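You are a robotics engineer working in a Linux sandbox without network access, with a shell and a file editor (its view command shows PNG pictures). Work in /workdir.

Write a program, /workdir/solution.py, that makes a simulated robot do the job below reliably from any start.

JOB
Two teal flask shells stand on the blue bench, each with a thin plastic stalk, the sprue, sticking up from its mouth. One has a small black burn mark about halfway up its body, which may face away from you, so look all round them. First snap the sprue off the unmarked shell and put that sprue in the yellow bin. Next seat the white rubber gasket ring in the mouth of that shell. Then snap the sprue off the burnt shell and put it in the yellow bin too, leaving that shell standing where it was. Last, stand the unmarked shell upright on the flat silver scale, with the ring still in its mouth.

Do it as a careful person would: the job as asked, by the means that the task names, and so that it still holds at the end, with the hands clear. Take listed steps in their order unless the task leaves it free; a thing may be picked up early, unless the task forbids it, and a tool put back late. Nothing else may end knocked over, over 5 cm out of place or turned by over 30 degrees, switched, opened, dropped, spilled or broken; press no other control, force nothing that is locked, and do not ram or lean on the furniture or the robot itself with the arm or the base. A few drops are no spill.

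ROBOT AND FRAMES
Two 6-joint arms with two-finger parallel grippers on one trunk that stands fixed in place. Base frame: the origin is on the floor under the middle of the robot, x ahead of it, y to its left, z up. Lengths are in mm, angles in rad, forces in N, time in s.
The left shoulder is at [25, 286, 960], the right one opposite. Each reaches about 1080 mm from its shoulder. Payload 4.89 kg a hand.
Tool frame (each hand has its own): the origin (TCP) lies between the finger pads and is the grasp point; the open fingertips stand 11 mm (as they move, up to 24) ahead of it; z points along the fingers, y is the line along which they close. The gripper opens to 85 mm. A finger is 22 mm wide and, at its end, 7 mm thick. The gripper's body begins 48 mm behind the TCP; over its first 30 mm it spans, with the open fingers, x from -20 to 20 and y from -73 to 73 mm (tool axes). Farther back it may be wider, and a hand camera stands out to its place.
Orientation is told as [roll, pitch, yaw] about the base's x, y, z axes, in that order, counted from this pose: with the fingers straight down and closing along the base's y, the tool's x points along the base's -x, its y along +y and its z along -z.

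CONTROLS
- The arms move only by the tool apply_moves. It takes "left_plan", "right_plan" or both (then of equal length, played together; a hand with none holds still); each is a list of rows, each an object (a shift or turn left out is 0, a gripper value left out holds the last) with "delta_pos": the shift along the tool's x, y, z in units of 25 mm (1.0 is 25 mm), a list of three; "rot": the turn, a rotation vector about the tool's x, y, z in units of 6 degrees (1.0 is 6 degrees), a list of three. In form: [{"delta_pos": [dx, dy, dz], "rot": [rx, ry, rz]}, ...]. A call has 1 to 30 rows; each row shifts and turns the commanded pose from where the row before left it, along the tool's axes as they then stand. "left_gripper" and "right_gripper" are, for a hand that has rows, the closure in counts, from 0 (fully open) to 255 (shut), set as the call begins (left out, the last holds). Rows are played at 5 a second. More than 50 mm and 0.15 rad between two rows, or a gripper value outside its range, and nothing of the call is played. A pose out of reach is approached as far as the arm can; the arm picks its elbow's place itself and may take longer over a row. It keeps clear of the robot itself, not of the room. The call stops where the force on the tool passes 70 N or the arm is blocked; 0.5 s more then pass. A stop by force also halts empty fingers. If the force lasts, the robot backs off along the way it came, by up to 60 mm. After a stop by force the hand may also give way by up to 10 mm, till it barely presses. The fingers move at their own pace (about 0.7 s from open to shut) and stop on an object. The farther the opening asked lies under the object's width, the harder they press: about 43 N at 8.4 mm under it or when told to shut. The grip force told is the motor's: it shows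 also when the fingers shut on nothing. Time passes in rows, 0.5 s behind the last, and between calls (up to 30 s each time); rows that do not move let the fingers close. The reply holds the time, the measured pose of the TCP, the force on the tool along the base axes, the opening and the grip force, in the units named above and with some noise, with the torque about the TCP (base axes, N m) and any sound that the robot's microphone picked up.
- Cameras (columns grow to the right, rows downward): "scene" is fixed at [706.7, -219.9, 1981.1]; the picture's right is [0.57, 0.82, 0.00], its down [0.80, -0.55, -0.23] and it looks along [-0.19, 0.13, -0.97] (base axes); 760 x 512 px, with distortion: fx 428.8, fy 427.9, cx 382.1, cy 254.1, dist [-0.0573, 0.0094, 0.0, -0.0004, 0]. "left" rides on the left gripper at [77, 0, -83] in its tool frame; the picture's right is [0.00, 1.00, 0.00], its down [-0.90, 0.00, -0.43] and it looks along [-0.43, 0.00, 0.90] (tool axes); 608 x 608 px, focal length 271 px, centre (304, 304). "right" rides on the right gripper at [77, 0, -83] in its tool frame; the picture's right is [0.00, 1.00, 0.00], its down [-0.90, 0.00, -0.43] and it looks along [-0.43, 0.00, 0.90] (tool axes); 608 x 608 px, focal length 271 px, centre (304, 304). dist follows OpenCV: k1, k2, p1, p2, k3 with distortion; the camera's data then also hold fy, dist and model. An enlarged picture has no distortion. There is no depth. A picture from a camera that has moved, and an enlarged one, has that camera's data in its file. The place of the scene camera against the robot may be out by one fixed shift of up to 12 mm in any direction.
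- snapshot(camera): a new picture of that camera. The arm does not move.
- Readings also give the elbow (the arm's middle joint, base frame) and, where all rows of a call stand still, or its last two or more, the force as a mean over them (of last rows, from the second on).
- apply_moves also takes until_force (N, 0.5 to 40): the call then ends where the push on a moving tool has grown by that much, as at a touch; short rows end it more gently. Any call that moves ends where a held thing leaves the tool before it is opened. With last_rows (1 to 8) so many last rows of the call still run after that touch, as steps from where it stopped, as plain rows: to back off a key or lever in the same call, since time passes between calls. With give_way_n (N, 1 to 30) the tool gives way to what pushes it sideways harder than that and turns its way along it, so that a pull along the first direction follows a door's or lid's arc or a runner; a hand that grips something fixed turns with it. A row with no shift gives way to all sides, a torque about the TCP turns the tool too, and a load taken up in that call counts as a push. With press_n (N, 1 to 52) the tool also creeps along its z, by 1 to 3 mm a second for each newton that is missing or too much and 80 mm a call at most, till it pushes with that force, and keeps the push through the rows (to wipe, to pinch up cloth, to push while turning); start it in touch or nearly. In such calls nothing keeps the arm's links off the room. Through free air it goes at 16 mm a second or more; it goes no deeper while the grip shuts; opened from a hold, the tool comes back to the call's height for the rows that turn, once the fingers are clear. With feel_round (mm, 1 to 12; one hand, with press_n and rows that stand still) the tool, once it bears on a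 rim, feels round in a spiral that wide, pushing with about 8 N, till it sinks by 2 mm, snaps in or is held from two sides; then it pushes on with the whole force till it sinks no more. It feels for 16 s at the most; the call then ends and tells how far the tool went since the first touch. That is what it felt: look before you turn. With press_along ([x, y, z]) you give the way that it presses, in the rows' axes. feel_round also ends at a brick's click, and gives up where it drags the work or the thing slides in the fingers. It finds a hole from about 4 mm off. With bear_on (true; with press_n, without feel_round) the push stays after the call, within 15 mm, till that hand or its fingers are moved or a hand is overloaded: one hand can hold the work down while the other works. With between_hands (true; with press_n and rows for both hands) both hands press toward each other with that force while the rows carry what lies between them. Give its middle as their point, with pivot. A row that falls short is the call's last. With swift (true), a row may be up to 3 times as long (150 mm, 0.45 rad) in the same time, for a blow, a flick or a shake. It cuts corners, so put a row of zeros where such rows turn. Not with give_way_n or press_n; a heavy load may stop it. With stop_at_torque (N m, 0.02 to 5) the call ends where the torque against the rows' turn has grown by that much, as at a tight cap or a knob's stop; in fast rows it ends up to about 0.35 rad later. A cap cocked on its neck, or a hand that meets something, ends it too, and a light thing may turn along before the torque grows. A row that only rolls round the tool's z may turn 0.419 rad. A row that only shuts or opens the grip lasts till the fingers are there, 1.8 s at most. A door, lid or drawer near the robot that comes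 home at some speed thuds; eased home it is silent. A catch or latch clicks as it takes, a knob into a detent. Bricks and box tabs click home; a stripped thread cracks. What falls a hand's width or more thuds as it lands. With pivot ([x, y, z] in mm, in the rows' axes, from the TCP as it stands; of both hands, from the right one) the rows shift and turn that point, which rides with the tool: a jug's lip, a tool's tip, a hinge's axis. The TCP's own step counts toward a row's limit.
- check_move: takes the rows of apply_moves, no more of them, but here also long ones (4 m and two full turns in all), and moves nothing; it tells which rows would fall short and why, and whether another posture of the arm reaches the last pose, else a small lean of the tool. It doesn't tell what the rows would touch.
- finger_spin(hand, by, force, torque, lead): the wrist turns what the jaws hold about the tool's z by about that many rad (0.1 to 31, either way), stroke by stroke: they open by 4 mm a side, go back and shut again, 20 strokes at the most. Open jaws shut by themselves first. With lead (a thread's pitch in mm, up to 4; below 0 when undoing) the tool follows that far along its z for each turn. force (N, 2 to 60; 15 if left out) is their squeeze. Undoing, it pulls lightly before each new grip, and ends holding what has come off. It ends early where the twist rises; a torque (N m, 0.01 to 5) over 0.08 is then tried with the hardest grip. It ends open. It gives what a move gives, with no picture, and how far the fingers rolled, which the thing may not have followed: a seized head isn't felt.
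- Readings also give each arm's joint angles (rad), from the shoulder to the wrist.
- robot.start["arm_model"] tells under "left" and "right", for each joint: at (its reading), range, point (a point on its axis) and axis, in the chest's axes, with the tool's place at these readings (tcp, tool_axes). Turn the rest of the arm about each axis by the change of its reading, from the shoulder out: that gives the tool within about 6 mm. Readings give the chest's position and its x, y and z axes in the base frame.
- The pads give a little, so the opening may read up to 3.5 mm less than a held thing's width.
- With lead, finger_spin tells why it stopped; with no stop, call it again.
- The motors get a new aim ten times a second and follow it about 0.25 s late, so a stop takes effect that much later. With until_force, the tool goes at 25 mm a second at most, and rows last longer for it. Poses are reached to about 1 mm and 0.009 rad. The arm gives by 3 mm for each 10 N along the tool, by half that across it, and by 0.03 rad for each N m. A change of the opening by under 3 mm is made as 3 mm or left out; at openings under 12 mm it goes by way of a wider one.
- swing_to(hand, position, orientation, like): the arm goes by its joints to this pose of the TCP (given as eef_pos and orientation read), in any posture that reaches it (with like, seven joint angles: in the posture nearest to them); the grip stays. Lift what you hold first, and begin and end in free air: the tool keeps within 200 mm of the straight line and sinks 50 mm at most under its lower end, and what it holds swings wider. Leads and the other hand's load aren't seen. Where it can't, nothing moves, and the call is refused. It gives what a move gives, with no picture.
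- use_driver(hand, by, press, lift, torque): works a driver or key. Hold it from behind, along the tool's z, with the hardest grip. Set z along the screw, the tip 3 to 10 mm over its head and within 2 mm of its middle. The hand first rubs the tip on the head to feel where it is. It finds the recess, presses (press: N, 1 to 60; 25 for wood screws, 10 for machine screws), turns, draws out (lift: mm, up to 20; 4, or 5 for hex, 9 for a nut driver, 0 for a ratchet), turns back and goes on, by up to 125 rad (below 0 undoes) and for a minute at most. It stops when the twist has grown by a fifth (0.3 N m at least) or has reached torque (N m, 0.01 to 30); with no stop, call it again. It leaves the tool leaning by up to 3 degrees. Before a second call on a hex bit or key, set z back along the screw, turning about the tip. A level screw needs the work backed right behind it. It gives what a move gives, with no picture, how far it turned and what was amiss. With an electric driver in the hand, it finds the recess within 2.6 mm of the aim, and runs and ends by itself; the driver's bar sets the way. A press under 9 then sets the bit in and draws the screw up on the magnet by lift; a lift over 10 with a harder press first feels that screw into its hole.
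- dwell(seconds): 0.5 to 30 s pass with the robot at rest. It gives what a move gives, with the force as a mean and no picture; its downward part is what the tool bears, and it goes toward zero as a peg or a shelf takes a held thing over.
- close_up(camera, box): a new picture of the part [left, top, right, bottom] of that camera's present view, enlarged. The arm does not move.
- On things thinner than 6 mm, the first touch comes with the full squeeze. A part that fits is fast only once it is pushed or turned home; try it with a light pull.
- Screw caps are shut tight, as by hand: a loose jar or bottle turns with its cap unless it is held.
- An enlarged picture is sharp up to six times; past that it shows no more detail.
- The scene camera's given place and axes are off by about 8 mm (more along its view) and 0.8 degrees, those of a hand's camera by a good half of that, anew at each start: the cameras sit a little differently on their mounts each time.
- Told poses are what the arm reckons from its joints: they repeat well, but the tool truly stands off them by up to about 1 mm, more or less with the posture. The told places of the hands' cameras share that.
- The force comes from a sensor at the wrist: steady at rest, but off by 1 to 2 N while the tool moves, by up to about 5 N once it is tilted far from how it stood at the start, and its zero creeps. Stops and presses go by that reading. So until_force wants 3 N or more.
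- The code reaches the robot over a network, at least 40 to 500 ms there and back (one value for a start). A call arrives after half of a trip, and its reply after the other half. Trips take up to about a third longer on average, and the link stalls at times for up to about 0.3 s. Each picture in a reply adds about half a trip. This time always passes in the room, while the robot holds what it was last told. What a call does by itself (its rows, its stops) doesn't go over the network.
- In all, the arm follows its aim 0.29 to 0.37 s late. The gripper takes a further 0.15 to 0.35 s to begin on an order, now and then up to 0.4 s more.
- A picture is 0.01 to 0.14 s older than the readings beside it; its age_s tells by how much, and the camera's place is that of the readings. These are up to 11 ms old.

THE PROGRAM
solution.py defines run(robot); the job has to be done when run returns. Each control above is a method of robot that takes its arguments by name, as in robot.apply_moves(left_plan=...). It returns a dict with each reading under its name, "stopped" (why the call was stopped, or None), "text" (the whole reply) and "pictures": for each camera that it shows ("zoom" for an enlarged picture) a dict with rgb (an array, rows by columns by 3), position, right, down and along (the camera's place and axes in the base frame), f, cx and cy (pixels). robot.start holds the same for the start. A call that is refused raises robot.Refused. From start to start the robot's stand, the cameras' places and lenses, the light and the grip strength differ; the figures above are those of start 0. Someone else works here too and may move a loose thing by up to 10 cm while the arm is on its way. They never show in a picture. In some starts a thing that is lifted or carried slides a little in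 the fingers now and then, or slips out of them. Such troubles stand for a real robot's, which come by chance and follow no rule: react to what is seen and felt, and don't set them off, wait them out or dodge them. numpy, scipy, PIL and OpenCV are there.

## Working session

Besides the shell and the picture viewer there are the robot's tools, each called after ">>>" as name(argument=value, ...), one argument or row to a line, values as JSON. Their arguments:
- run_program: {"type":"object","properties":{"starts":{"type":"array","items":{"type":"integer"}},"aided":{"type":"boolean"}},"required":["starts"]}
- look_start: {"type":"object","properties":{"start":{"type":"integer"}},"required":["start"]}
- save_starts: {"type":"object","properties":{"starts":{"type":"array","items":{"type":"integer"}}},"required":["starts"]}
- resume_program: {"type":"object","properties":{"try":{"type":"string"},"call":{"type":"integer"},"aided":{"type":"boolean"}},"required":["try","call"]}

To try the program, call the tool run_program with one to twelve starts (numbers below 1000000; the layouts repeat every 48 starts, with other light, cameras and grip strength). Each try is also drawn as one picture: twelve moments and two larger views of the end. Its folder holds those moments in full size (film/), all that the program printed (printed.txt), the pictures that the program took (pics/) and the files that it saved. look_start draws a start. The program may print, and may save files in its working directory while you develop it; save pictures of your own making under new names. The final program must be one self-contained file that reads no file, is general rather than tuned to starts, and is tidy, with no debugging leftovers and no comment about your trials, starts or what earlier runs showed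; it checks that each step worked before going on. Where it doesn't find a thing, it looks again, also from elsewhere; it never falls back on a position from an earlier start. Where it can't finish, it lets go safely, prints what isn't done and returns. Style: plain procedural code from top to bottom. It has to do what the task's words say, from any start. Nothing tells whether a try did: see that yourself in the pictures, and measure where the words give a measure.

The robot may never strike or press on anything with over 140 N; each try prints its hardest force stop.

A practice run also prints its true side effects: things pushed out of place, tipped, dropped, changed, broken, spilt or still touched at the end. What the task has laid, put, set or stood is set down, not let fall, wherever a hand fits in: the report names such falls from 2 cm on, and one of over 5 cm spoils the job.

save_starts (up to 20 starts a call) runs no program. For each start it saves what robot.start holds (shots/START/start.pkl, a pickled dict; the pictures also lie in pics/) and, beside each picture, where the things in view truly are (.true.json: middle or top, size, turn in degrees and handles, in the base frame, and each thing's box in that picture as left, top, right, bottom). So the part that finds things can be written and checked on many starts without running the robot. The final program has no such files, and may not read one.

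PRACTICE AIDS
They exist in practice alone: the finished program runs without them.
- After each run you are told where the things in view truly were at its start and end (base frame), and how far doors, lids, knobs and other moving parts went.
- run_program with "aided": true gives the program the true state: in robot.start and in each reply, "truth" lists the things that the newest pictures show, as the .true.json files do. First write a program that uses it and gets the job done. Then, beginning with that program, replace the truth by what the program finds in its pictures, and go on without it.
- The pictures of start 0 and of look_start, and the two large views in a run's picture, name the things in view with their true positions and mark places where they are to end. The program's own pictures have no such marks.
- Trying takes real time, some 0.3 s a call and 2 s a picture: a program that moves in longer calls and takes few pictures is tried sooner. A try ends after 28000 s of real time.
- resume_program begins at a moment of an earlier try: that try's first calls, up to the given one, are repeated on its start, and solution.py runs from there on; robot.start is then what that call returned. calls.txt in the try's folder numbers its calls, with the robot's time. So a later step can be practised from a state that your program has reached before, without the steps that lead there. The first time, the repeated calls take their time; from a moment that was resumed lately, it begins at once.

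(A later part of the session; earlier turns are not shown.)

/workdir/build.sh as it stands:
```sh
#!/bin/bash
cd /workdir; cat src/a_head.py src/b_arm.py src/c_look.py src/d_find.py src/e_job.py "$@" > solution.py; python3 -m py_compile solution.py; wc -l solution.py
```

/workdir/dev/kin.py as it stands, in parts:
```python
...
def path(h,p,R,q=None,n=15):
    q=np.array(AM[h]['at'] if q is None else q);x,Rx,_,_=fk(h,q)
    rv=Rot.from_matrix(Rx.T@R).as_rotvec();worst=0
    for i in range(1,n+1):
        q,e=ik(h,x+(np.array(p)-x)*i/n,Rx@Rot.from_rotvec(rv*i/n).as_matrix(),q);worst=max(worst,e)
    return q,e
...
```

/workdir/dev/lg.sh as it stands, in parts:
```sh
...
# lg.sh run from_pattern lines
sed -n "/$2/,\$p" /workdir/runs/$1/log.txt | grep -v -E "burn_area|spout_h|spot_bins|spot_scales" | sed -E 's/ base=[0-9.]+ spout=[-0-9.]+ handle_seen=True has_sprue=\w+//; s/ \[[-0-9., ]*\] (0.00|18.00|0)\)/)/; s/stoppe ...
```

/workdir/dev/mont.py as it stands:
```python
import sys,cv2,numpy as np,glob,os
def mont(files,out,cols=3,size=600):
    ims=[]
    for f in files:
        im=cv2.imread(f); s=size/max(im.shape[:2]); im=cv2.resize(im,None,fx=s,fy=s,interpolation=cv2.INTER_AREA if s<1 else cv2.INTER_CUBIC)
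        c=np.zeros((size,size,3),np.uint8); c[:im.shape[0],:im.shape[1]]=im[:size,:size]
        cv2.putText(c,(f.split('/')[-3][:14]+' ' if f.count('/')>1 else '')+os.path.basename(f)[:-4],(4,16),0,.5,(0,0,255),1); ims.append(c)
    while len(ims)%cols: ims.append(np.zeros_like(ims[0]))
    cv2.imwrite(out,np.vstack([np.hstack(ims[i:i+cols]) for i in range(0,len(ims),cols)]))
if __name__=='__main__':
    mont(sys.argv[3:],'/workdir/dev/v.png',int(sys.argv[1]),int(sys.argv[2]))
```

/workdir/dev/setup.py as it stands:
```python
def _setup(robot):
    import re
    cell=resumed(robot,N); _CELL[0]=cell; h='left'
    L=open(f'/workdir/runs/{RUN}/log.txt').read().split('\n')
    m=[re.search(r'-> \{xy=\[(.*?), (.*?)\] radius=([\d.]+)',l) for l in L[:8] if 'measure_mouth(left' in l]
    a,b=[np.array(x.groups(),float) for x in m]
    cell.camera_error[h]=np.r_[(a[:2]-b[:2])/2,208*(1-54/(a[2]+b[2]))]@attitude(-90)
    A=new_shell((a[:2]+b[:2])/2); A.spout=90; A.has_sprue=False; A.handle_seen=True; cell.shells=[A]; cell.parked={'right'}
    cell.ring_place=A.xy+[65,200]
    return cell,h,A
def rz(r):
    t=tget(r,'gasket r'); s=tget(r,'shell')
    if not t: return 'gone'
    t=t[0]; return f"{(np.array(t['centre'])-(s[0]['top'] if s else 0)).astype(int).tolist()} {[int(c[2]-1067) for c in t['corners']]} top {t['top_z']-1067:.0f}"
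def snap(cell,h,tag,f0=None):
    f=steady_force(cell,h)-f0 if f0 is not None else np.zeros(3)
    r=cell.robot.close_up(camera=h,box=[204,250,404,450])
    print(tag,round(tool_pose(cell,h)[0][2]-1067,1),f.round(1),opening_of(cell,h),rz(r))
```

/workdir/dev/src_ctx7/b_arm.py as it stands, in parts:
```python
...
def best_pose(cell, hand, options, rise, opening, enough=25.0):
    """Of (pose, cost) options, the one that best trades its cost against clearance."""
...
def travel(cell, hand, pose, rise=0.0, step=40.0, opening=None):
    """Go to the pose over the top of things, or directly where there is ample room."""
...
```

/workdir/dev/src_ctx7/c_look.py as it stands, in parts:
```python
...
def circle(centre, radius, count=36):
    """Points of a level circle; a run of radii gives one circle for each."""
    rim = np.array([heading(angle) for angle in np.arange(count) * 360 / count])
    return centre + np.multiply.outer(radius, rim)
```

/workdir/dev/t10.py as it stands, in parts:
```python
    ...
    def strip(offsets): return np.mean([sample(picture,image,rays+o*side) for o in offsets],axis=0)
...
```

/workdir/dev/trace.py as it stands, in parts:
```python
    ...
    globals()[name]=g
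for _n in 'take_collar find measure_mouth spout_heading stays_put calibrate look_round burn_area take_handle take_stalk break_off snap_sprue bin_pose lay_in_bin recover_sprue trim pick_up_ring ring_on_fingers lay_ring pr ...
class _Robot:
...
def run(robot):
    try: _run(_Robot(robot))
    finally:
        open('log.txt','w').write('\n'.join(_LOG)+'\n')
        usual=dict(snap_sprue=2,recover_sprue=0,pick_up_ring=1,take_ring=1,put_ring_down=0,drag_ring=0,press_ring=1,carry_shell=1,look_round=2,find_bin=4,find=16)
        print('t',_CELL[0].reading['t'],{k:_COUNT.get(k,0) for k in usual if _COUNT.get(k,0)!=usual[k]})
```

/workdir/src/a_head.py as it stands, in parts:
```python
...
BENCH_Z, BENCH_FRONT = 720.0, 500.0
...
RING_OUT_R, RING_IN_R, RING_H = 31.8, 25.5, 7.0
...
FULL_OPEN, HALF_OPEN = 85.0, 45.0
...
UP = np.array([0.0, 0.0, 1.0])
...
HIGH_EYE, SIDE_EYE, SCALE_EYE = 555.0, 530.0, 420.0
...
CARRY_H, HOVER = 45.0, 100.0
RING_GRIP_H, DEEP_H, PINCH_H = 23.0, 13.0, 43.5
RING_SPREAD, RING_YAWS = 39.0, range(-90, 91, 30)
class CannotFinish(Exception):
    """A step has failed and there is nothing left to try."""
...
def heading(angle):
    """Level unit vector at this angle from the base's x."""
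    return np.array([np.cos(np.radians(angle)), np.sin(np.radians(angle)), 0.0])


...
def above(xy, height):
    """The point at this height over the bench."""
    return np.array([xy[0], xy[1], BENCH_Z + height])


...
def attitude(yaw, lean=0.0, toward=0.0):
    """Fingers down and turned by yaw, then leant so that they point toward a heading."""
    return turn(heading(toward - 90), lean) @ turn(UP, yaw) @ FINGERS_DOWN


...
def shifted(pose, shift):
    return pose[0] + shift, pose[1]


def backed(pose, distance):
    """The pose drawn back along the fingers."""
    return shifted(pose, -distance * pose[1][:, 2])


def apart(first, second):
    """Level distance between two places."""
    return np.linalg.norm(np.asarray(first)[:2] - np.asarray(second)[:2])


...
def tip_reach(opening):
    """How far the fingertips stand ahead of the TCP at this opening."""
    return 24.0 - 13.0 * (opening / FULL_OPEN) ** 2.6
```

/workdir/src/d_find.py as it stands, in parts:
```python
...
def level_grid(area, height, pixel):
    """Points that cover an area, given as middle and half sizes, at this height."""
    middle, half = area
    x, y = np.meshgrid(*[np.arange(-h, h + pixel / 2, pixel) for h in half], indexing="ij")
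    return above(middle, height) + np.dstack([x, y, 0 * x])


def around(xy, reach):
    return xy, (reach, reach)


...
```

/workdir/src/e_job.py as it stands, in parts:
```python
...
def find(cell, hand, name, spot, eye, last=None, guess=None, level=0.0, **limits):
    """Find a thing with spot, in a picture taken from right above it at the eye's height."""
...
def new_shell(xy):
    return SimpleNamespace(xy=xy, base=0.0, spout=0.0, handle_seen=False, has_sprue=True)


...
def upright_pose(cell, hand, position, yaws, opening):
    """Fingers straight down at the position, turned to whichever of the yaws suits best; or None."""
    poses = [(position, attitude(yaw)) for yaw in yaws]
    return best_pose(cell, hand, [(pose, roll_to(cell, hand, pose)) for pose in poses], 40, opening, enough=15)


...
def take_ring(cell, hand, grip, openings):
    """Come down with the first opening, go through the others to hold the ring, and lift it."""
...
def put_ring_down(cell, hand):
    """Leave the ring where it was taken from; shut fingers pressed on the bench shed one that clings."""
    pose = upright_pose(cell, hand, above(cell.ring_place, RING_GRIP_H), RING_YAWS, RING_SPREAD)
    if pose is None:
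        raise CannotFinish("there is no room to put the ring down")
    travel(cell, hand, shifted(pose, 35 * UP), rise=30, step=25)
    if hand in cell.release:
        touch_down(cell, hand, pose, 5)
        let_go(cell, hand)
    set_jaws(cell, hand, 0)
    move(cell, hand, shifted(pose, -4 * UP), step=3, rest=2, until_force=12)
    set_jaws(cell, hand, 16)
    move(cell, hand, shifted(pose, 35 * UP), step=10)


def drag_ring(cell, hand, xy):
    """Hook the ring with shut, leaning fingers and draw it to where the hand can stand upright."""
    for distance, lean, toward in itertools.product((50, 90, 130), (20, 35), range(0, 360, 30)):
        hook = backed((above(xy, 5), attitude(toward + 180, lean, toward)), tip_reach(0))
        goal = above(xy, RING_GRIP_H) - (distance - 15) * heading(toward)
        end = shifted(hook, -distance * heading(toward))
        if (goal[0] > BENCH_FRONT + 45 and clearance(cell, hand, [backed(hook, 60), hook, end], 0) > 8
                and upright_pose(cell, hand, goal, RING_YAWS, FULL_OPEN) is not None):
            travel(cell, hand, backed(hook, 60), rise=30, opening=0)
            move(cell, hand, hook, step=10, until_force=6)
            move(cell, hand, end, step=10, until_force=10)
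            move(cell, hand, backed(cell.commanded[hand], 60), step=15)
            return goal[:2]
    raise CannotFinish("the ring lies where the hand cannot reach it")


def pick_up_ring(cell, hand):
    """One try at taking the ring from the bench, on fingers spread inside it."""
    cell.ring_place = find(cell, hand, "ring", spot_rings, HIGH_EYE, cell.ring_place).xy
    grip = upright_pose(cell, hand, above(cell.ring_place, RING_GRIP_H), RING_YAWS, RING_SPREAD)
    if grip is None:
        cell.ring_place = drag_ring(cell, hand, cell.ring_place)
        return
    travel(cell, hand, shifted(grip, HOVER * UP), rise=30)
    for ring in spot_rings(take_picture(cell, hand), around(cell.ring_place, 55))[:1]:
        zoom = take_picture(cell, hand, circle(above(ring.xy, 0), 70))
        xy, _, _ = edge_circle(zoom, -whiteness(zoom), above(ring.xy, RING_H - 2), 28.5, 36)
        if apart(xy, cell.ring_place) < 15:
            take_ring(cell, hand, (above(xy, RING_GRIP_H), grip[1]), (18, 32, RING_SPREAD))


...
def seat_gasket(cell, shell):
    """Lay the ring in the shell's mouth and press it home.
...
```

```bash
cd /workdir && python3 - <<'E'
f='src/e_job.py'; s=open(f).read()
a=s.index('def drag_ring'); b=s.index('    travel(cell, hand, shifted(grip, HOVER * UP), rise=30)\n    for ring in')
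s=s[:a]+'''def roomy_place(cell, hand, near):
    """The nearest place on the bench where the hand can stand upright with room to spare."""
    places = level_grid(around(near, 200), RING_GRIP_H, 25).reshape(-1, 3)
    for place in sorted(places[places[:, 0] > BENCH_FRONT + 70], key=lambda place: apart(place, near)):
        if all(upright_pose(cell, hand, edge, RING_YAWS, FULL_OPEN) for edge in circle(place, RING_OUT_R, 4)):
            return place[:2]
    raise CannotFinish("there is no room to put the ring down")


def wall_pose(cell, hand, xy):
    """A grip on the wall of a ring that lies on the bench, with the hand leaning out of the way of things."""
    options = []
    for lean, toward, side, flip in itertools.product((0, 15, 30, 45), range(0, 360, 30), (90, -90), (0, 180)):
        tips = above(xy, 1 + 11 * np.sin(np.radians(lean))) + (RING_IN_R + 3) * heading(toward + side)
        options.append((backed((tips, attitude(toward + flip, lean, toward)), tip_reach(0)), 0.3 * lean))
    pose = best_pose(cell, hand, options, 65, 24, enough=15)
    if pose is None:
        raise CannotFinish("the ring lies where the hand cannot reach it")
    return pose


def pick_up_ring(cell, hand):
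    """One try at taking the ring from the bench, on fingers spread inside it.

    From a tight place it is only pinched by its wall, to be put down elsewhere.
    """
    seen = find(cell, hand, "ring", spot_rings, HIGH_EYE, cell.ring_place).xy
    grip = upright_pose(cell, hand, above(seen, RING_GRIP_H), RING_YAWS, RING_SPREAD)
    if grip is None:
        cell.ring_place = roomy_place(cell, hand, seen if cell.ring_place is None else cell.ring_place)
        take_ring(cell, hand, wall_pose(cell, hand, seen), (24, 4))
        return
    cell.ring_place = seen
'''+s[b:]
s=s.replace('around(cell.ring_place, 55))[:1]','around(seen, 55))[:1]').replace('if apart(xy, cell.ring_place) < 15','if apart(xy, seen) < 15')
s=s.replace('"""Leave the ring where it was taken from; shut fingers pressed on the bench shed one that clings."""','"""Leave the ring at its place; shut fingers pressed on the bench shed one that clings."""')
open(f,'w').write(s)
E
sed -i 's/put_ring_down drag_ring spot_bins/put_ring_down wall_pose roomy_place far_side spot_bins/; s/drag_ring=0/wall_pose=0/' dev/trace.py
sed -n '/the gasket ring/,/onto the scale/p' src/e_job.py
cat > dev/e34.py <<'E'
RUN='067_start309'; N=309
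def _body(robot):
    cell,h,A=_setup(robot); L=np.array([580,-50.]); cell.bin=SimpleNamespace(xy=L,yaw=0)
    B=new_shell(np.array([585.,-300])); B.spout=90; cell.shells.append(B)
    try: seat_gasket(cell,A); print('seated')
    except CannotFinish as e: print(e)
_run=_body
E
./build.sh dev/dbg.py dev/trace.py dev/setup.py dev/e34.py
```

```text
# ---------------------------------------------------------------- the gasket ring

def upright_pose(cell, hand, position, yaws, opening):
    """Fingers straight down at the position, turned to whichever of the yaws suits best; or None."""
    poses = [(position, attitude(yaw)) for yaw in yaws]
    return best_pose(cell, hand, [(pose, roll_to(cell, hand, pose)) for pose in poses], 40, opening, enough=15)


def mouth_pose(cell, hand, xy, height, yaw):
    """Fingers straight down at a place in the mouth, with the TCP this high over the seat."""
    pose = upright_pose(cell, hand, above(xy, SEAT_H + height), [yaw, yaw + 180], RING_SPREAD)
    if pose is None:
        raise CannotFinish("the hand cannot stand upright over the mouth")
    return pose


def take_ring(cell, hand, grip, openings):
    """Come down with the first opening, go through the others to hold the ring, and lift it."""
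    top = shifted(grip, 35 * UP)
    travel(cell, hand, top, rise=30, opening=openings[0])
    settle(cell, hand, top)
    move(cell, hand, grip, step=10, rest=1, until_force=6)
    if tool_pose(cell, hand)[0][2] - grip[0][2] < 3:
        for opening in openings[1:]:
            set_jaws(cell, hand, opening, in_touch=True)
        cell.release[hand] = 22
    move(cell, hand, top, step=10)


def put_ring_down(cell, hand):
    """Leave the ring at its place; shut fingers pressed on the bench shed one that clings."""
    pose = upright_pose(cell, hand, above(cell.ring_place, RING_GRIP_H), RING_YAWS, RING_SPREAD)
    if pose is None:
        raise CannotFinish("there is no room to put the ring down")
    travel(cell, hand, shifted(pose, 35 * UP), rise=30, step=25)
    if hand in cell.release:
        touch_down(cell, hand, pose, 5)
        let_go(cell, hand)
    set_jaws(cell, hand, 0)
    move(cell, hand, shifted(pose, -4 * UP), step=3, rest=2, until_force=12)
    set_jaws(cell, hand, 16)
    move(cell, hand, shifted(pose, 35 * UP), step=10)


def roomy_place(cell, hand, near):
    """The nearest place on the bench where the hand can stand upright with room to spare."""
    places = level_grid(around(near, 200), RING_GRIP_H, 25).reshape(-1, 3)
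    for place in sorted(places[places[:, 0] > BENCH_FRONT + 70], key=lambda place: apart(place, near)):
        if all(upright_pose(cell, hand, edge, RING_YAWS, FULL_OPEN) for edge in circle(place, RING_OUT_R, 4)):
            return place[:2]
    raise CannotFinish("there is no room to put the ring down")


def wall_pose(cell, hand, xy):
    """A grip on the wall of a ring that lies on the bench, with the hand leaning out of the way of things."""
    options = []
    for lean, toward, side, flip in itertools.product((0, 15, 30, 45), range(0, 360, 30), (90, -90), (0, 180)):
        tips = above(xy, 1 + 11 * np.sin(np.radians(lean))) + (RING_IN_R + 3) * heading(toward + side)
        options.append((backed((tips, attitude(toward + flip, lean, toward)), tip_reach(0)), 0.3 * lean))
    pose = best_pose(cell, hand, options, 65, 24, enough=15)
    if pose is None:
        raise CannotFinish("the ring lies where the hand cannot reach it")
    return pose


def pick_up_ring(cell, hand):
    """One try at taking the ring from the bench, on fingers spread inside it.

    From a tight place it is only pinched by its wall, to be put down elsewhere.
    """
    seen = find(cell, hand, "ring", spot_rings, HIGH_EYE, cell.ring_place).xy
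    grip = upright_pose(cell, hand, above(seen, RING_GRIP_H), RING_YAWS, RING_SPREAD)
    if grip is None:
        cell.ring_place = roomy_place(cell, hand, seen if cell.ring_place is None else cell.ring_place)
        take_ring(cell, hand, wall_pose(cell, hand, seen), (24, 4))
        return
    cell.ring_place = seen
    travel(cell, hand, shifted(grip, HOVER * UP), rise=30)
    for ring in spot_rings(take_picture(cell, hand), around(seen, 55))[:1]:
        zoom = take_picture(cell, hand, circle(above(ring.xy, 0), 70))
        xy, _, _ = edge_circle(zoom, -whiteness(zoom), above(ring.xy, RING_H - 2), 28.5, 36)
        if apart(xy, seen) < 15:
            take_ring(cell, hand, (above(xy, RING_GRIP_H), grip[1]), (18, 32, RING_SPREAD))


def holds_ring(cell, hand):
    return hand in cell.release and ring_on_fingers(take_picture(cell, hand), tool_pose(cell, hand))


def lay_ring(cell, hand, shell):
    """Push the ring down the mouth on fingers that reach on into the bore, so that it cannot tip in."""
    locate_shell(cell, hand, shell)
    pose = mouth_pose(cell, hand, shell.xy, DEEP_H, shell.spout - 90)
    top = shifted(pose, (60 - DEEP_H) * UP)
    travel(cell, hand, top, step=25)
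    settle(cell, hand, top)
    if holds_ring(cell, hand):
        move(cell, hand, shifted(top, -13 * UP), step=8)
        move(cell, hand, pose, step=2, rest=2, until_force=15, in_touch=True)
        if tool_pose(cell, hand)[0][2] < pose[0][2] + 15:
            del cell.release[hand]
            for opening in (RING_SPREAD - 3, RING_SPREAD - 6, 22):
                set_jaws(cell, hand, opening, in_touch=True)
        move(cell, hand, top, step=10)


def press_ring(cell, hand, shell):
    """Press the ring home all round, two opposite places at a time, a little deeper each time."""
    opening = 44
    for angle, height in ((90, 4), (0, 1), (90, -1), (45, -1), (135, -1), (0, -1)):
        top = mouth_pose(cell, hand, shell.xy, 45, shell.spout - angle)
        go_unhindered(cell, hand, by_joints(cell, hand, cell.commanded[hand], top), opening)
        settle(cell, hand, top)
        down = above(shell.xy, SEAT_H + RING_H + height + tip_reach(opening)), top[1]
        move(cell, hand, down, step=4, rest=2, in_touch=True, until_force=30)
        move(cell, hand, top, step=15)


def is_seated(mouth):
    """A seated ring is squeezed smaller by its seat, is true to the bore, and nowhere bulges out."""
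    fit = gasket_fit(mouth)
    return (fit.cover > 0.8 and mouth.radius < BORE_R - 0.6 and fit.radius < RING_OUT_R - 0.3
            and max(fit.misfit, fit.bulge) < 0.9 and apart(fit.xy, mouth.xy) < 1)


def seat_gasket(cell, shell):
    """Lay the ring in the shell's mouth and press it home.

    One that lies askew is pinched by its high side and taken out; a sunken one is lifted from inside.
    """
    hand, laid, pressed, pinched = hand_for(shell.xy), False, False, False
    for _ in range(4 * TRIES):
        axis = shell.xy
        mouth = locate_shell(cell, hand, shell)
        if pressed and is_seated(mouth):
            return
        fit = gasket_fit(mouth)
        in_mouth = fit.cover > 0.15 or across_bore(mouth) is not None
        if in_mouth and apart(axis, mouth.xy) < 20 and not is_seated(mouth):
            shell.xy, mouth.seat = axis, above(axis, SEAT_H)
        arc = across_bore(mouth)
        pressed = arc is None and fit.cover > 0.7 and fit.radius > BORE_R + 2.1 and apart(shell.xy, mouth.xy) < 4
        pinched = arc is not None and not pinched
        with suppress(Dropped):
            if pressed:
                press_ring(cell, hand, shell)
            elif pinched:
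                wall, bearing = far_side(arc)
                take_ring(cell, hand, mouth_pose(cell, hand, wall, PINCH_H, bearing + 90), (44, 20, 4))
            elif in_mouth:
                slope = angle_of(mouth.xy - shell.xy) if arc is None else far_side(arc)[1]
                take_ring(cell, hand, mouth_pose(cell, hand, shell.xy, RING_GRIP_H, slope), (18, 32, 44))
            else:
                if laid:
                    put_ring_down(cell, hand)
                pick_up_ring(cell, hand)
                if laid := holds_ring(cell, hand):
                    lay_ring(cell, hand, shell)
            if hand in cell.release:
                put_ring_down(cell, hand)
                laid = False
    raise CannotFinish("the ring could not be seated")


# ---------------------------------------------------------------- onto the scale
1469 solution.py
```

>>> resume_program(
  try="067_start309",
  call=114,
)

```text
start 309: the program ran to its end; ended at 465 s after 110 calls; force stops 0; side effects: none; picture: runs/071_start309/film.png
truly, at the start (base frame, mm): untrimmed flask shell middle [585.0, 176.0, 903.0], turned -90.0 degrees; sprue middle [585.0, 200.0, 1102.0], turned -90.0 degrees; sample bin middle [580.0, -50.0, 782.0], turned 0.0 degrees; gasket ring middle [650.0, 400.0, 723.0]; shell top [585.0, 200.0, 1067.0], turned -90.0 degrees; flask shell with a black burn mark middle [585.0, -324.0, 903.0], turned -90.0 degrees; sprue middle [585.0, -300.0, 1102.0], turned -90.0 degrees; bench scale middle [840.0, -190.0, 729.0], turned -90.0 degrees
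truly, at the end (base frame, mm): untrimmed flask shell middle [585.0, 176.0, 903.0], turned -89.0 degrees; sprue middle [548.0, -65.0, 727.0], turned 175.0 degrees; sample bin middle [580.0, -50.0, 782.0], turned 0.0 degrees; gasket ring middle [585.0, 200.0, 1071.0]; shell top [585.0, 200.0, 1067.0], turned -89.0 degrees; flask shell with a black burn mark middle [585.0, -324.0, 903.0], turned -90.0 degrees; sprue middle [585.0, -300.0, 1102.0], turned -90.0 degrees; bench scale middle [840.0, -190.0, 729.0], turned -90.0 degrees
truly, parts that move: power switch of the foil press turns from 0 (shut) to 90 (open) degrees: 90 at the start, 90 to 90 on the way, 90 at the end; heat switch of the foil press turns from 0 (shut) to 90 (open) degrees: 90 at the start, 90 to 90 on the way, 90 at the end; dwell switch of the foil press turns from 0 (shut) to 90 (open) degrees: 0 at the start, 0 to 0 on the way, 0 at the end
seated
t 463.6 {'snap_sprue': 0, 'pick_up_ring': 2, 'take_ring': 3, 'put_ring_down': 2, 'carry_shell': 0, 'look_round': 0, 'find_bin': 0, 'find': 8}
```

>>> resume_program(
  try="067_start309",
  call=183,
)

```text
start 309: the program ran to its end; ended at 561 s after 88 calls; force stops 0; side effects: none; picture: runs/072_start309/film.png
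truly, at the start (base frame, mm): untrimmed flask shell middle [585.0, 176.0, 903.0], turned -90.0 degrees; sprue middle [585.0, 200.0, 1102.0], turned -90.0 degrees; sample bin middle [580.0, -50.0, 782.0], turned 0.0 degrees; gasket ring middle [650.0, 400.0, 723.0]; shell top [585.0, 200.0, 1067.0], turned -90.0 degrees; flask shell with a black burn mark middle [585.0, -324.0, 903.0], turned -90.0 degrees; sprue middle [585.0, -300.0, 1102.0], turned -90.0 degrees; bench scale middle [840.0, -190.0, 729.0], turned -90.0 degrees
truly, at the end (base frame, mm): untrimmed flask shell middle [587.0, 177.0, 903.0], turned -90.0 degrees; sprue middle [548.0, -65.0, 727.0], turned 175.0 degrees; sample bin middle [580.0, -50.0, 782.0], turned 0.0 degrees; gasket ring middle [587.0, 201.0, 1071.0]; shell top [587.0, 201.0, 1067.0], turned -90.0 degrees; flask shell with a black burn mark middle [585.0, -324.0, 903.0], turned -90.0 degrees; sprue middle [585.0, -300.0, 1102.0], turned -90.0 degrees; bench scale middle [840.0, -190.0, 729.0], turned -90.0 degrees
truly, parts that move: power switch of the foil press turns from 0 (shut) to 90 (open) degrees: 90 at the start, 90 to 90 on the way, 90 at the end; heat switch of the foil press turns from 0 (shut) to 90 (open) degrees: 90 at the start, 90 to 90 on the way, 90 at the end; dwell switch of the foil press turns from 0 (shut) to 90 (open) degrees: 0 at the start, 0 to 0 on the way, 0 at the end; air valve of the foil press turns from 90 (shut) to 0 (open) degrees: 0 at the start, 0 to 0 on the way, 0 at the end; stamp button of the foil press slides from 0 (shut) to 6 (open) mm: -0 at the start, -0 to -0 on the way, -0 at the end; stop button of the foil press slides from 0 (shut) to 6 (open) mm: -0 at the start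, -0 to -0 on the way, -0 at the end; bench scale tare button slides from 0 (shut) to 2 (open) mm: -0 at the start, -0 to -0 on the way, -0 at the end
seated
t 559.9 {'snap_sprue': 0, 'pick_up_ring': 2, 'take_ring': 2, 'put_ring_down': 1, 'wall_pose': 1, 'carry_shell': 0, 'look_round': 0, 'find_bin': 0, 'find': 7}
```

```bash
cd /workdir && for r in 071 072; do echo == $r; grep -E "lay_ring|press_ring|take_ring|put_ring|ring_on|gasket_fit|!!|spot_rings|RAISED|far_side|roomy|wall_pose|touch_down" runs/${r}_start309/log.txt | sed -E 's/ base=[0-9.]+ spout=[-0-9.]+ handle_seen=True has_sprue=\w+//; s/stopped in row ([0-9]+).*/touch \1/' | awk '!s[$2 $3]++' | cut -c1-150; done;  python3 dev/mont.py 4 400 $(ls runs/071_start309/pics/*.png | tail -22 | head -12)
```

```text
== 071
 245.5 c4 gasket_fit({xy=[586.3, 199.7] radius=27.04 dark=0.26}) -> {cover=0.52 xy=[590.5, 197.2] radius=31.46 misfit=2.16 bulge=2.57}
 245.5 c4 far_side(M) -> ([618.0, 181.3, 1067.0],330)
 261.1 c12 take_ring(left ([618.0, 181.3, 1110.5],M) (44,20,4)) -> None
 273.3 c17 !! ['touch 12
 280.6 c20 touch_down(left ([650.8, 400.1, 743.0],M) 5) -> False at [650.8, 400.0, 744.2]
 284.1 c23 !! ['touch 4
 288.7 c25 put_ring_down(left) -> None
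 294.4 c29 gasket_fit({xy=[586.4, 200.1] radius=26.96 dark=0.26}) -> {cover=0.00 xy=[586.4, 200.1] radius=29.56 misfit=2.58 bulge=5.83}
 297.5 c31 spot_rings(pic ([650.8, 400.1],(335.25,335.25))) -> ({xy=[627.6, 399.4] yaw=0 score=0.70})
 301.2 c33 spot_rings(pic ([627.6, 399.4],(55,55))) -> ({xy=[625.0, 399.8] yaw=0 score=0.66})
 316.9 c40 take_ring(left ([624.9, 400.2, 743.0],M) (18,32,39.00)) -> None
 316.9 c41 ring_on_fingers(pic ([624.4, 399.8, 776.5],M)) -> False
 329.9 c45 !! ['touch 13
 336.2 c47 touch_down(left ([627.6, 399.4, 743.0],M) 5) -> True at [627.2, 399.5, 746.9]
 344.0 c50 !! ['touch 4
 349.1 c52 put_ring_down(left) -> None
 354.8 c56 gasket_fit({xy=[586.3, 200.1] radius=26.96 dark=0.26}) -> {cover=0.00 xy=[586.2, 200.1] radius=29.35 misfit=2.86 bulge=5.83}
 357.9 c58 spot_rings(pic ([627.6, 399.4],(335.25,335.25))) -> ({xy=[635.8, 398.6] yaw=0 score=0.69})
 361.3 c60 spot_rings(pic ([635.8, 398.6],(55,55))) -> ({xy=[633.3, 399.1] yaw=0 score=0.62})
 370.2 c65 !! ['touch 5
 377.5 c68 take_ring(left ([633.2, 398.9, 743.0],M) (18,32,39.00)) -> None
 377.5 c69 ring_on_fingers(pic ([633.1, 399.0, 777.6],M)) -> True
 392.5 c76 ring_on_fingers(pic ([586.3, 200.1, 1127.5],M)) -> True
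 414.6 c82 lay_ring(left {xy=[586.5, 200.0]}) -> None
 418.7 c86 gasket_fit({xy=[586.9, 200.2] radius=25.64 dark=0.26}) -> {cover=1.00 xy=[587.3, 199.7] radius=31.15 misfit=0.91 bulge=2.10}
 460.1 c106 press_ring(left {xy=[586.5, 200.0]}) -> None
 463.6 c110 gasket_fit({xy=[585.4, 200.4] radius=25.52 dark=0.26}) -> {cover=1.00 xy=[585.5, 200.3] radius=30.64 misfit=0.17 bulge=0.36}
== 072
 393.4 c4 gasket_fit({xy=[587.4, 201.5] radius=27.02 dark=0.26}) -> {cover=0.00 xy=[587.3, 201.3] radius=29.54 misfit=2.71 bulge=0.28}
 396.6 c6 spot_rings(pic ([650.8, 400.1],(335.25,335.25))) -> ({xy=[675.6, 120.4] yaw=0 score=0.38})
 399.7 c8 spot_rings(pic ([675.6, 120.4],(335.25,335.25))) -> ({xy=[673.3, 119.6] yaw=0 score=0.63})
 399.7 c8 roomy_place(left [650.8, 400.1]) -> [650.8, 400.1]
 399.7 c8 wall_pose(left [673.3, 119.6]) -> ([702.2, 103.4, 745.7],M)
 415.3 c14 take_ring(left ([702.2, 103.4, 745.7],M) (24,4)) -> None
 415.3 c15 ring_on_fingers(pic ([702.2, 103.0, 780.6],M)) -> False
 431.9 c20 !! ['touch 12
 437.9 c22 touch_down(left ([650.8, 400.1, 743.0],M) 5) -> True at [650.6, 400.1, 749.6]
 441.7 c25 !! ['touch 4
 446.3 c27 put_ring_down(left) -> None
 452.2 c31 gasket_fit({xy=[587.8, 201.4] radius=26.97 dark=0.26}) -> {cover=0.00 xy=[588.1, 199.1] radius=28.84 misfit=1.44 bulge=1.68}
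 455.3 c33 spot_rings(pic ([650.8, 400.1],(335.25,335.25))) -> ({xy=[605.0, 406.8] yaw=0 score=0.69})
 458.8 c35 spot_rings(pic ([605.0, 406.8],(55,55))) -> ({xy=[604.0, 408.8] yaw=0 score=0.64})
 471.3 c42 !! ['touch 5
 478.7 c45 take_ring(left ([604.0, 409.0, 743.0],M) (18,32,39.00)) -> None
 478.7 c46 ring_on_fingers(pic ([603.7, 408.7, 777.8],M)) -> True
 491.2 c53 ring_on_fingers(pic ([587.6, 201.2, 1127.5],M)) -> True
 509.4 c59 lay_ring(left {xy=[587.5, 201.5]}) -> None
 512.9 c63 gasket_fit({xy=[587.4, 201.5] radius=25.34 dark=0.26}) -> {cover=1.00 xy=[587.6, 201.3] radius=30.70 misfit=0.15 bulge=0.29}
 555.8 c84 press_ring(left {xy=[587.4, 201.5]}) -> None
 559.9 c88 gasket_fit({xy=[587.5, 201.9] radius=25.53 dark=0.27}) -> {cover=1.00 xy=[587.6, 201.7] radius=30.63 misfit=0.17 bulge=0.25}
```

View /workdir/dev/v.png

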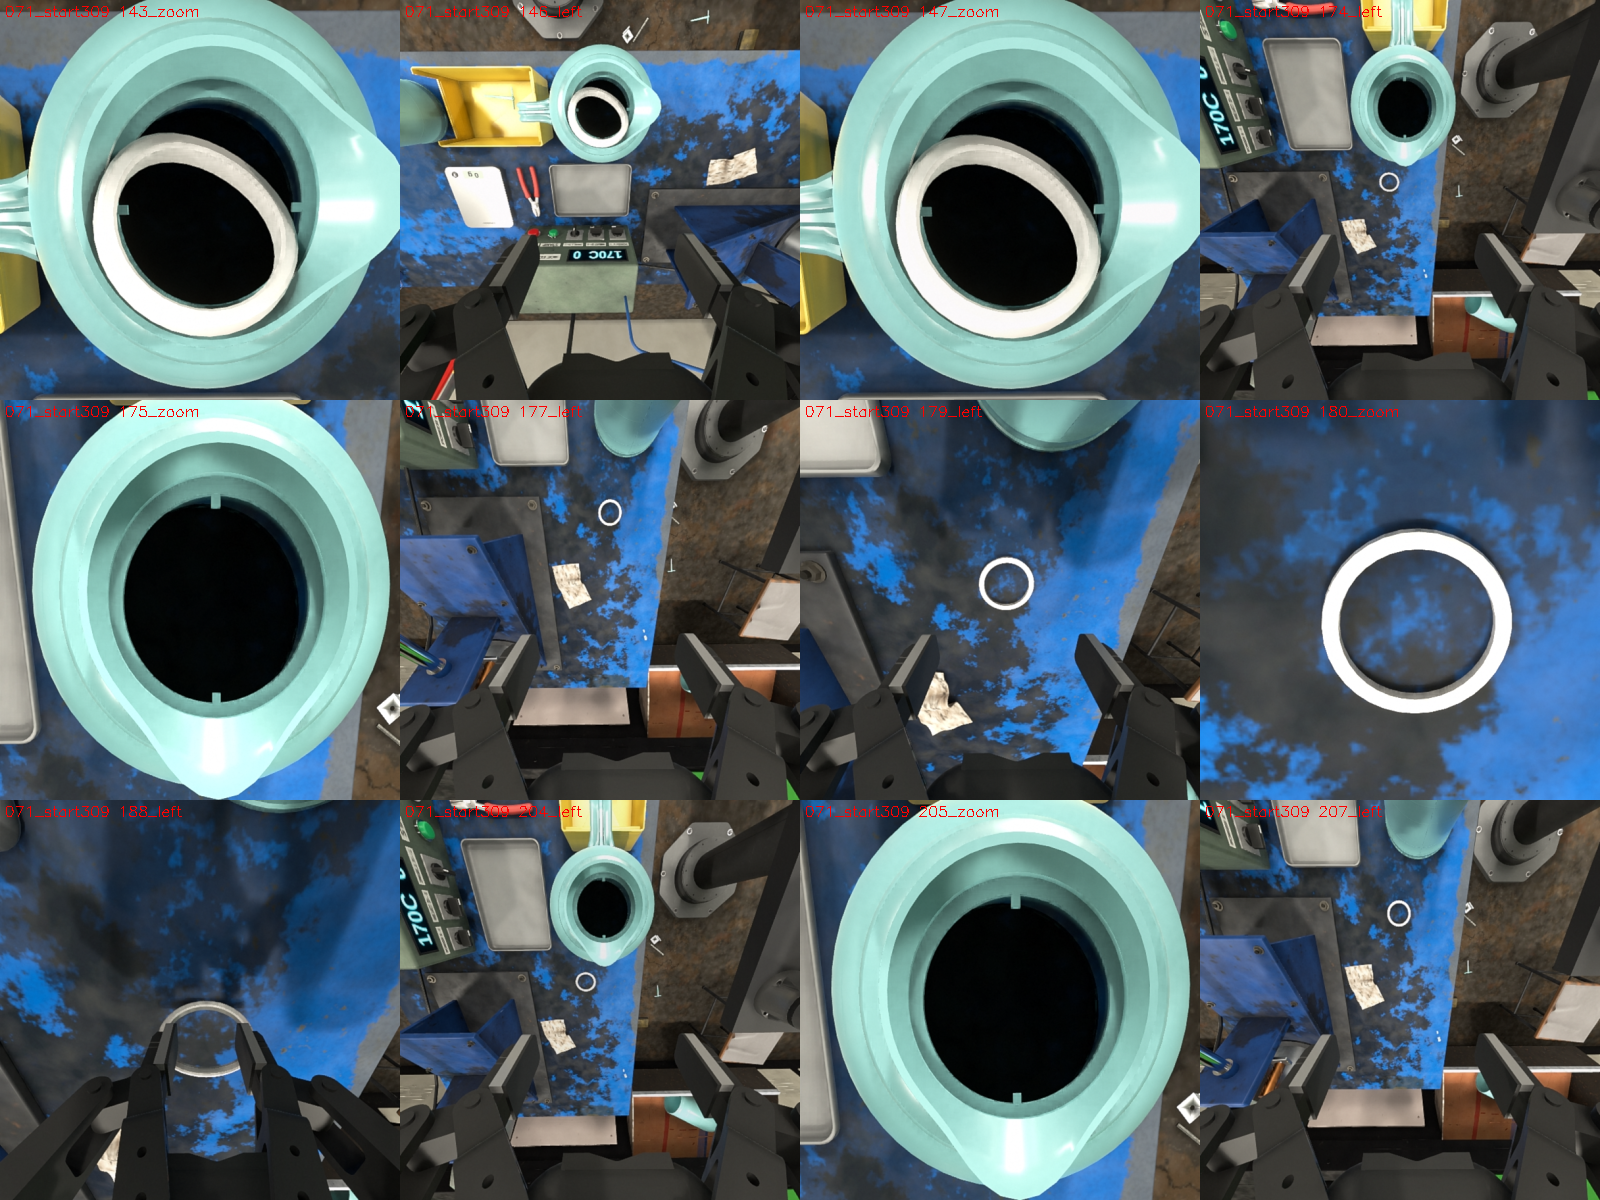

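```bash
cd /workdir && python3 - <<'E'
import glob,re,os,json
exec(open('/workdir/dev/data.py').read())
for run in sorted(glob.glob('runs/05[0-4]*')+glob.glob('runs/06[37]*')+glob.glob('runs/07*')):
    if not os.path.exists(run+'/log.txt'): continue
    L=open(run+'/log.txt').read().split('\n'); out=[]
    for i,l in enumerate(L):
        if 'take_ring' in l and '743.0]' in l:
            r=[x for x in L[i:i+4] if 'ring_on_f' in x]
            z=re.search(r', ([\d.]+)\],M',r[0]).group(1) if r else ''
            nx=[x for x in L[i:] if 'gasket_fit' in x][:1]
            out.append(('T' if '!!' in L[i-1] else '-')+z[2:]+(r[0][-5:].strip()[0] if r else '')+' '+(re.search(r'radius=([\d.]+)',nx[0]).group(1) if nx else ''))
    if out: print(run[5:],out,end=' | ')
E
```

```text
050_start39 ['-7.3T 26.24'] | 050_start40 ['-7.3T 24.45'] | 050_start41 ['T8.1T 25.37'] | 050_start42 ['-8.2T 24.43'] | 050_start44 ['-7.6T 27.52'] | 051_start43 ['-6.4T 25.46'] | 051_start44 ['-6.9T 24.24'] | 051_start45 ['T7.7T 24.39'] | 051_start46 ['-7.0T 24.34'] | 051_start47 ['-6.4T 24.32'] | 051_start48 ['-7.4T 24.35'] | 052_start43 ['-6.9T 24.43'] | 052_start46 ['-7.0T 25.30'] | 052_start49 ['T7.5T 24.30'] | 052_start50 ['-6.4T 24.32'] | 052_start51 ['-6.9T 24.41'] | 052_start52 ['-6.1T 24.39'] | 052_start53 ['T7.8T 26.12'] | 052_start54 ['-7.1T 25.41'] | 054_start55 ['T7.9T 24.30'] | 054_start56 ['-6.9T 25.49'] | 054_start57 ['-6.7T 24.28'] | 054_start58 ['T8.1T 25.72'] | 054_start59 ['T8.5T 24.30'] | 054_start60 ['-6.8T 27.61'] | 054_start61 ['-6.8T 25.32'] | 054_start62 ['T7.6T 24.42'] | 054_start63 ['T7.7T 23.34', 'T7.7T 24.43'] | 054_start64 ['-7.5T 24.39'] | 054_start65 ['T7.7T 24.45'] | 054_start66 ['-7.0T 24.30'] | 063_start201 ['-6.8T 25.31'] | 063_start209 ['-7.8T 23.00', '-7.4T 27.05',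 '-7.3T 27.04'] | 063_start46 ['T7.6T 24.33'] | 063_start60 ['T8.2T 25.36'] | 067_start300 ['T7.7T 25.73', 'T7.5T 25.15'] | 067_start301 ['-7.0T 24.36'] | 067_start302 ['T8.1T 26.15'] | 067_start303 ['-7.3T 24.33'] | 067_start304 ['T8.0T 24.35'] | 067_start305 ['-6.5T 24.34'] | 067_start306 ['-6.6T 25.31'] | 067_start307 ['T8.2T 24.46'] | 067_start308 ['T7.1T 24.45'] | 067_start309 ['T7.6T 27.46'] | 071_start309 ['-6.5F 26.96', 'T7.6T 25.64'] | 072_start309 ['T7.8T 25.34'] | 
```

```bash
cd /workdir && cat build.sh && ./build.sh && wc solution.py && awk 'length>115' solution.py | head && python3 -m pyflakes solution.py 2>&1 | head; grep -n "print(" solution.py
```

```text
#!/bin/bash
cd /workdir; cat src/a_head.py src/b_arm.py src/c_look.py src/d_find.py src/e_job.py "$@" > solution.py; python3 -m py_compile solution.py; wc -l solution.py
1358 solution.py
 1358  7457 61118 solution.py
python3.13: No module named pyflakes
1339:            print(f"The {hand} hand could not be drawn back.")
1355:        print("The job is done.")
1357:        print(f"Stopped because {trouble}: {'; '.join(to_do)}.")
```

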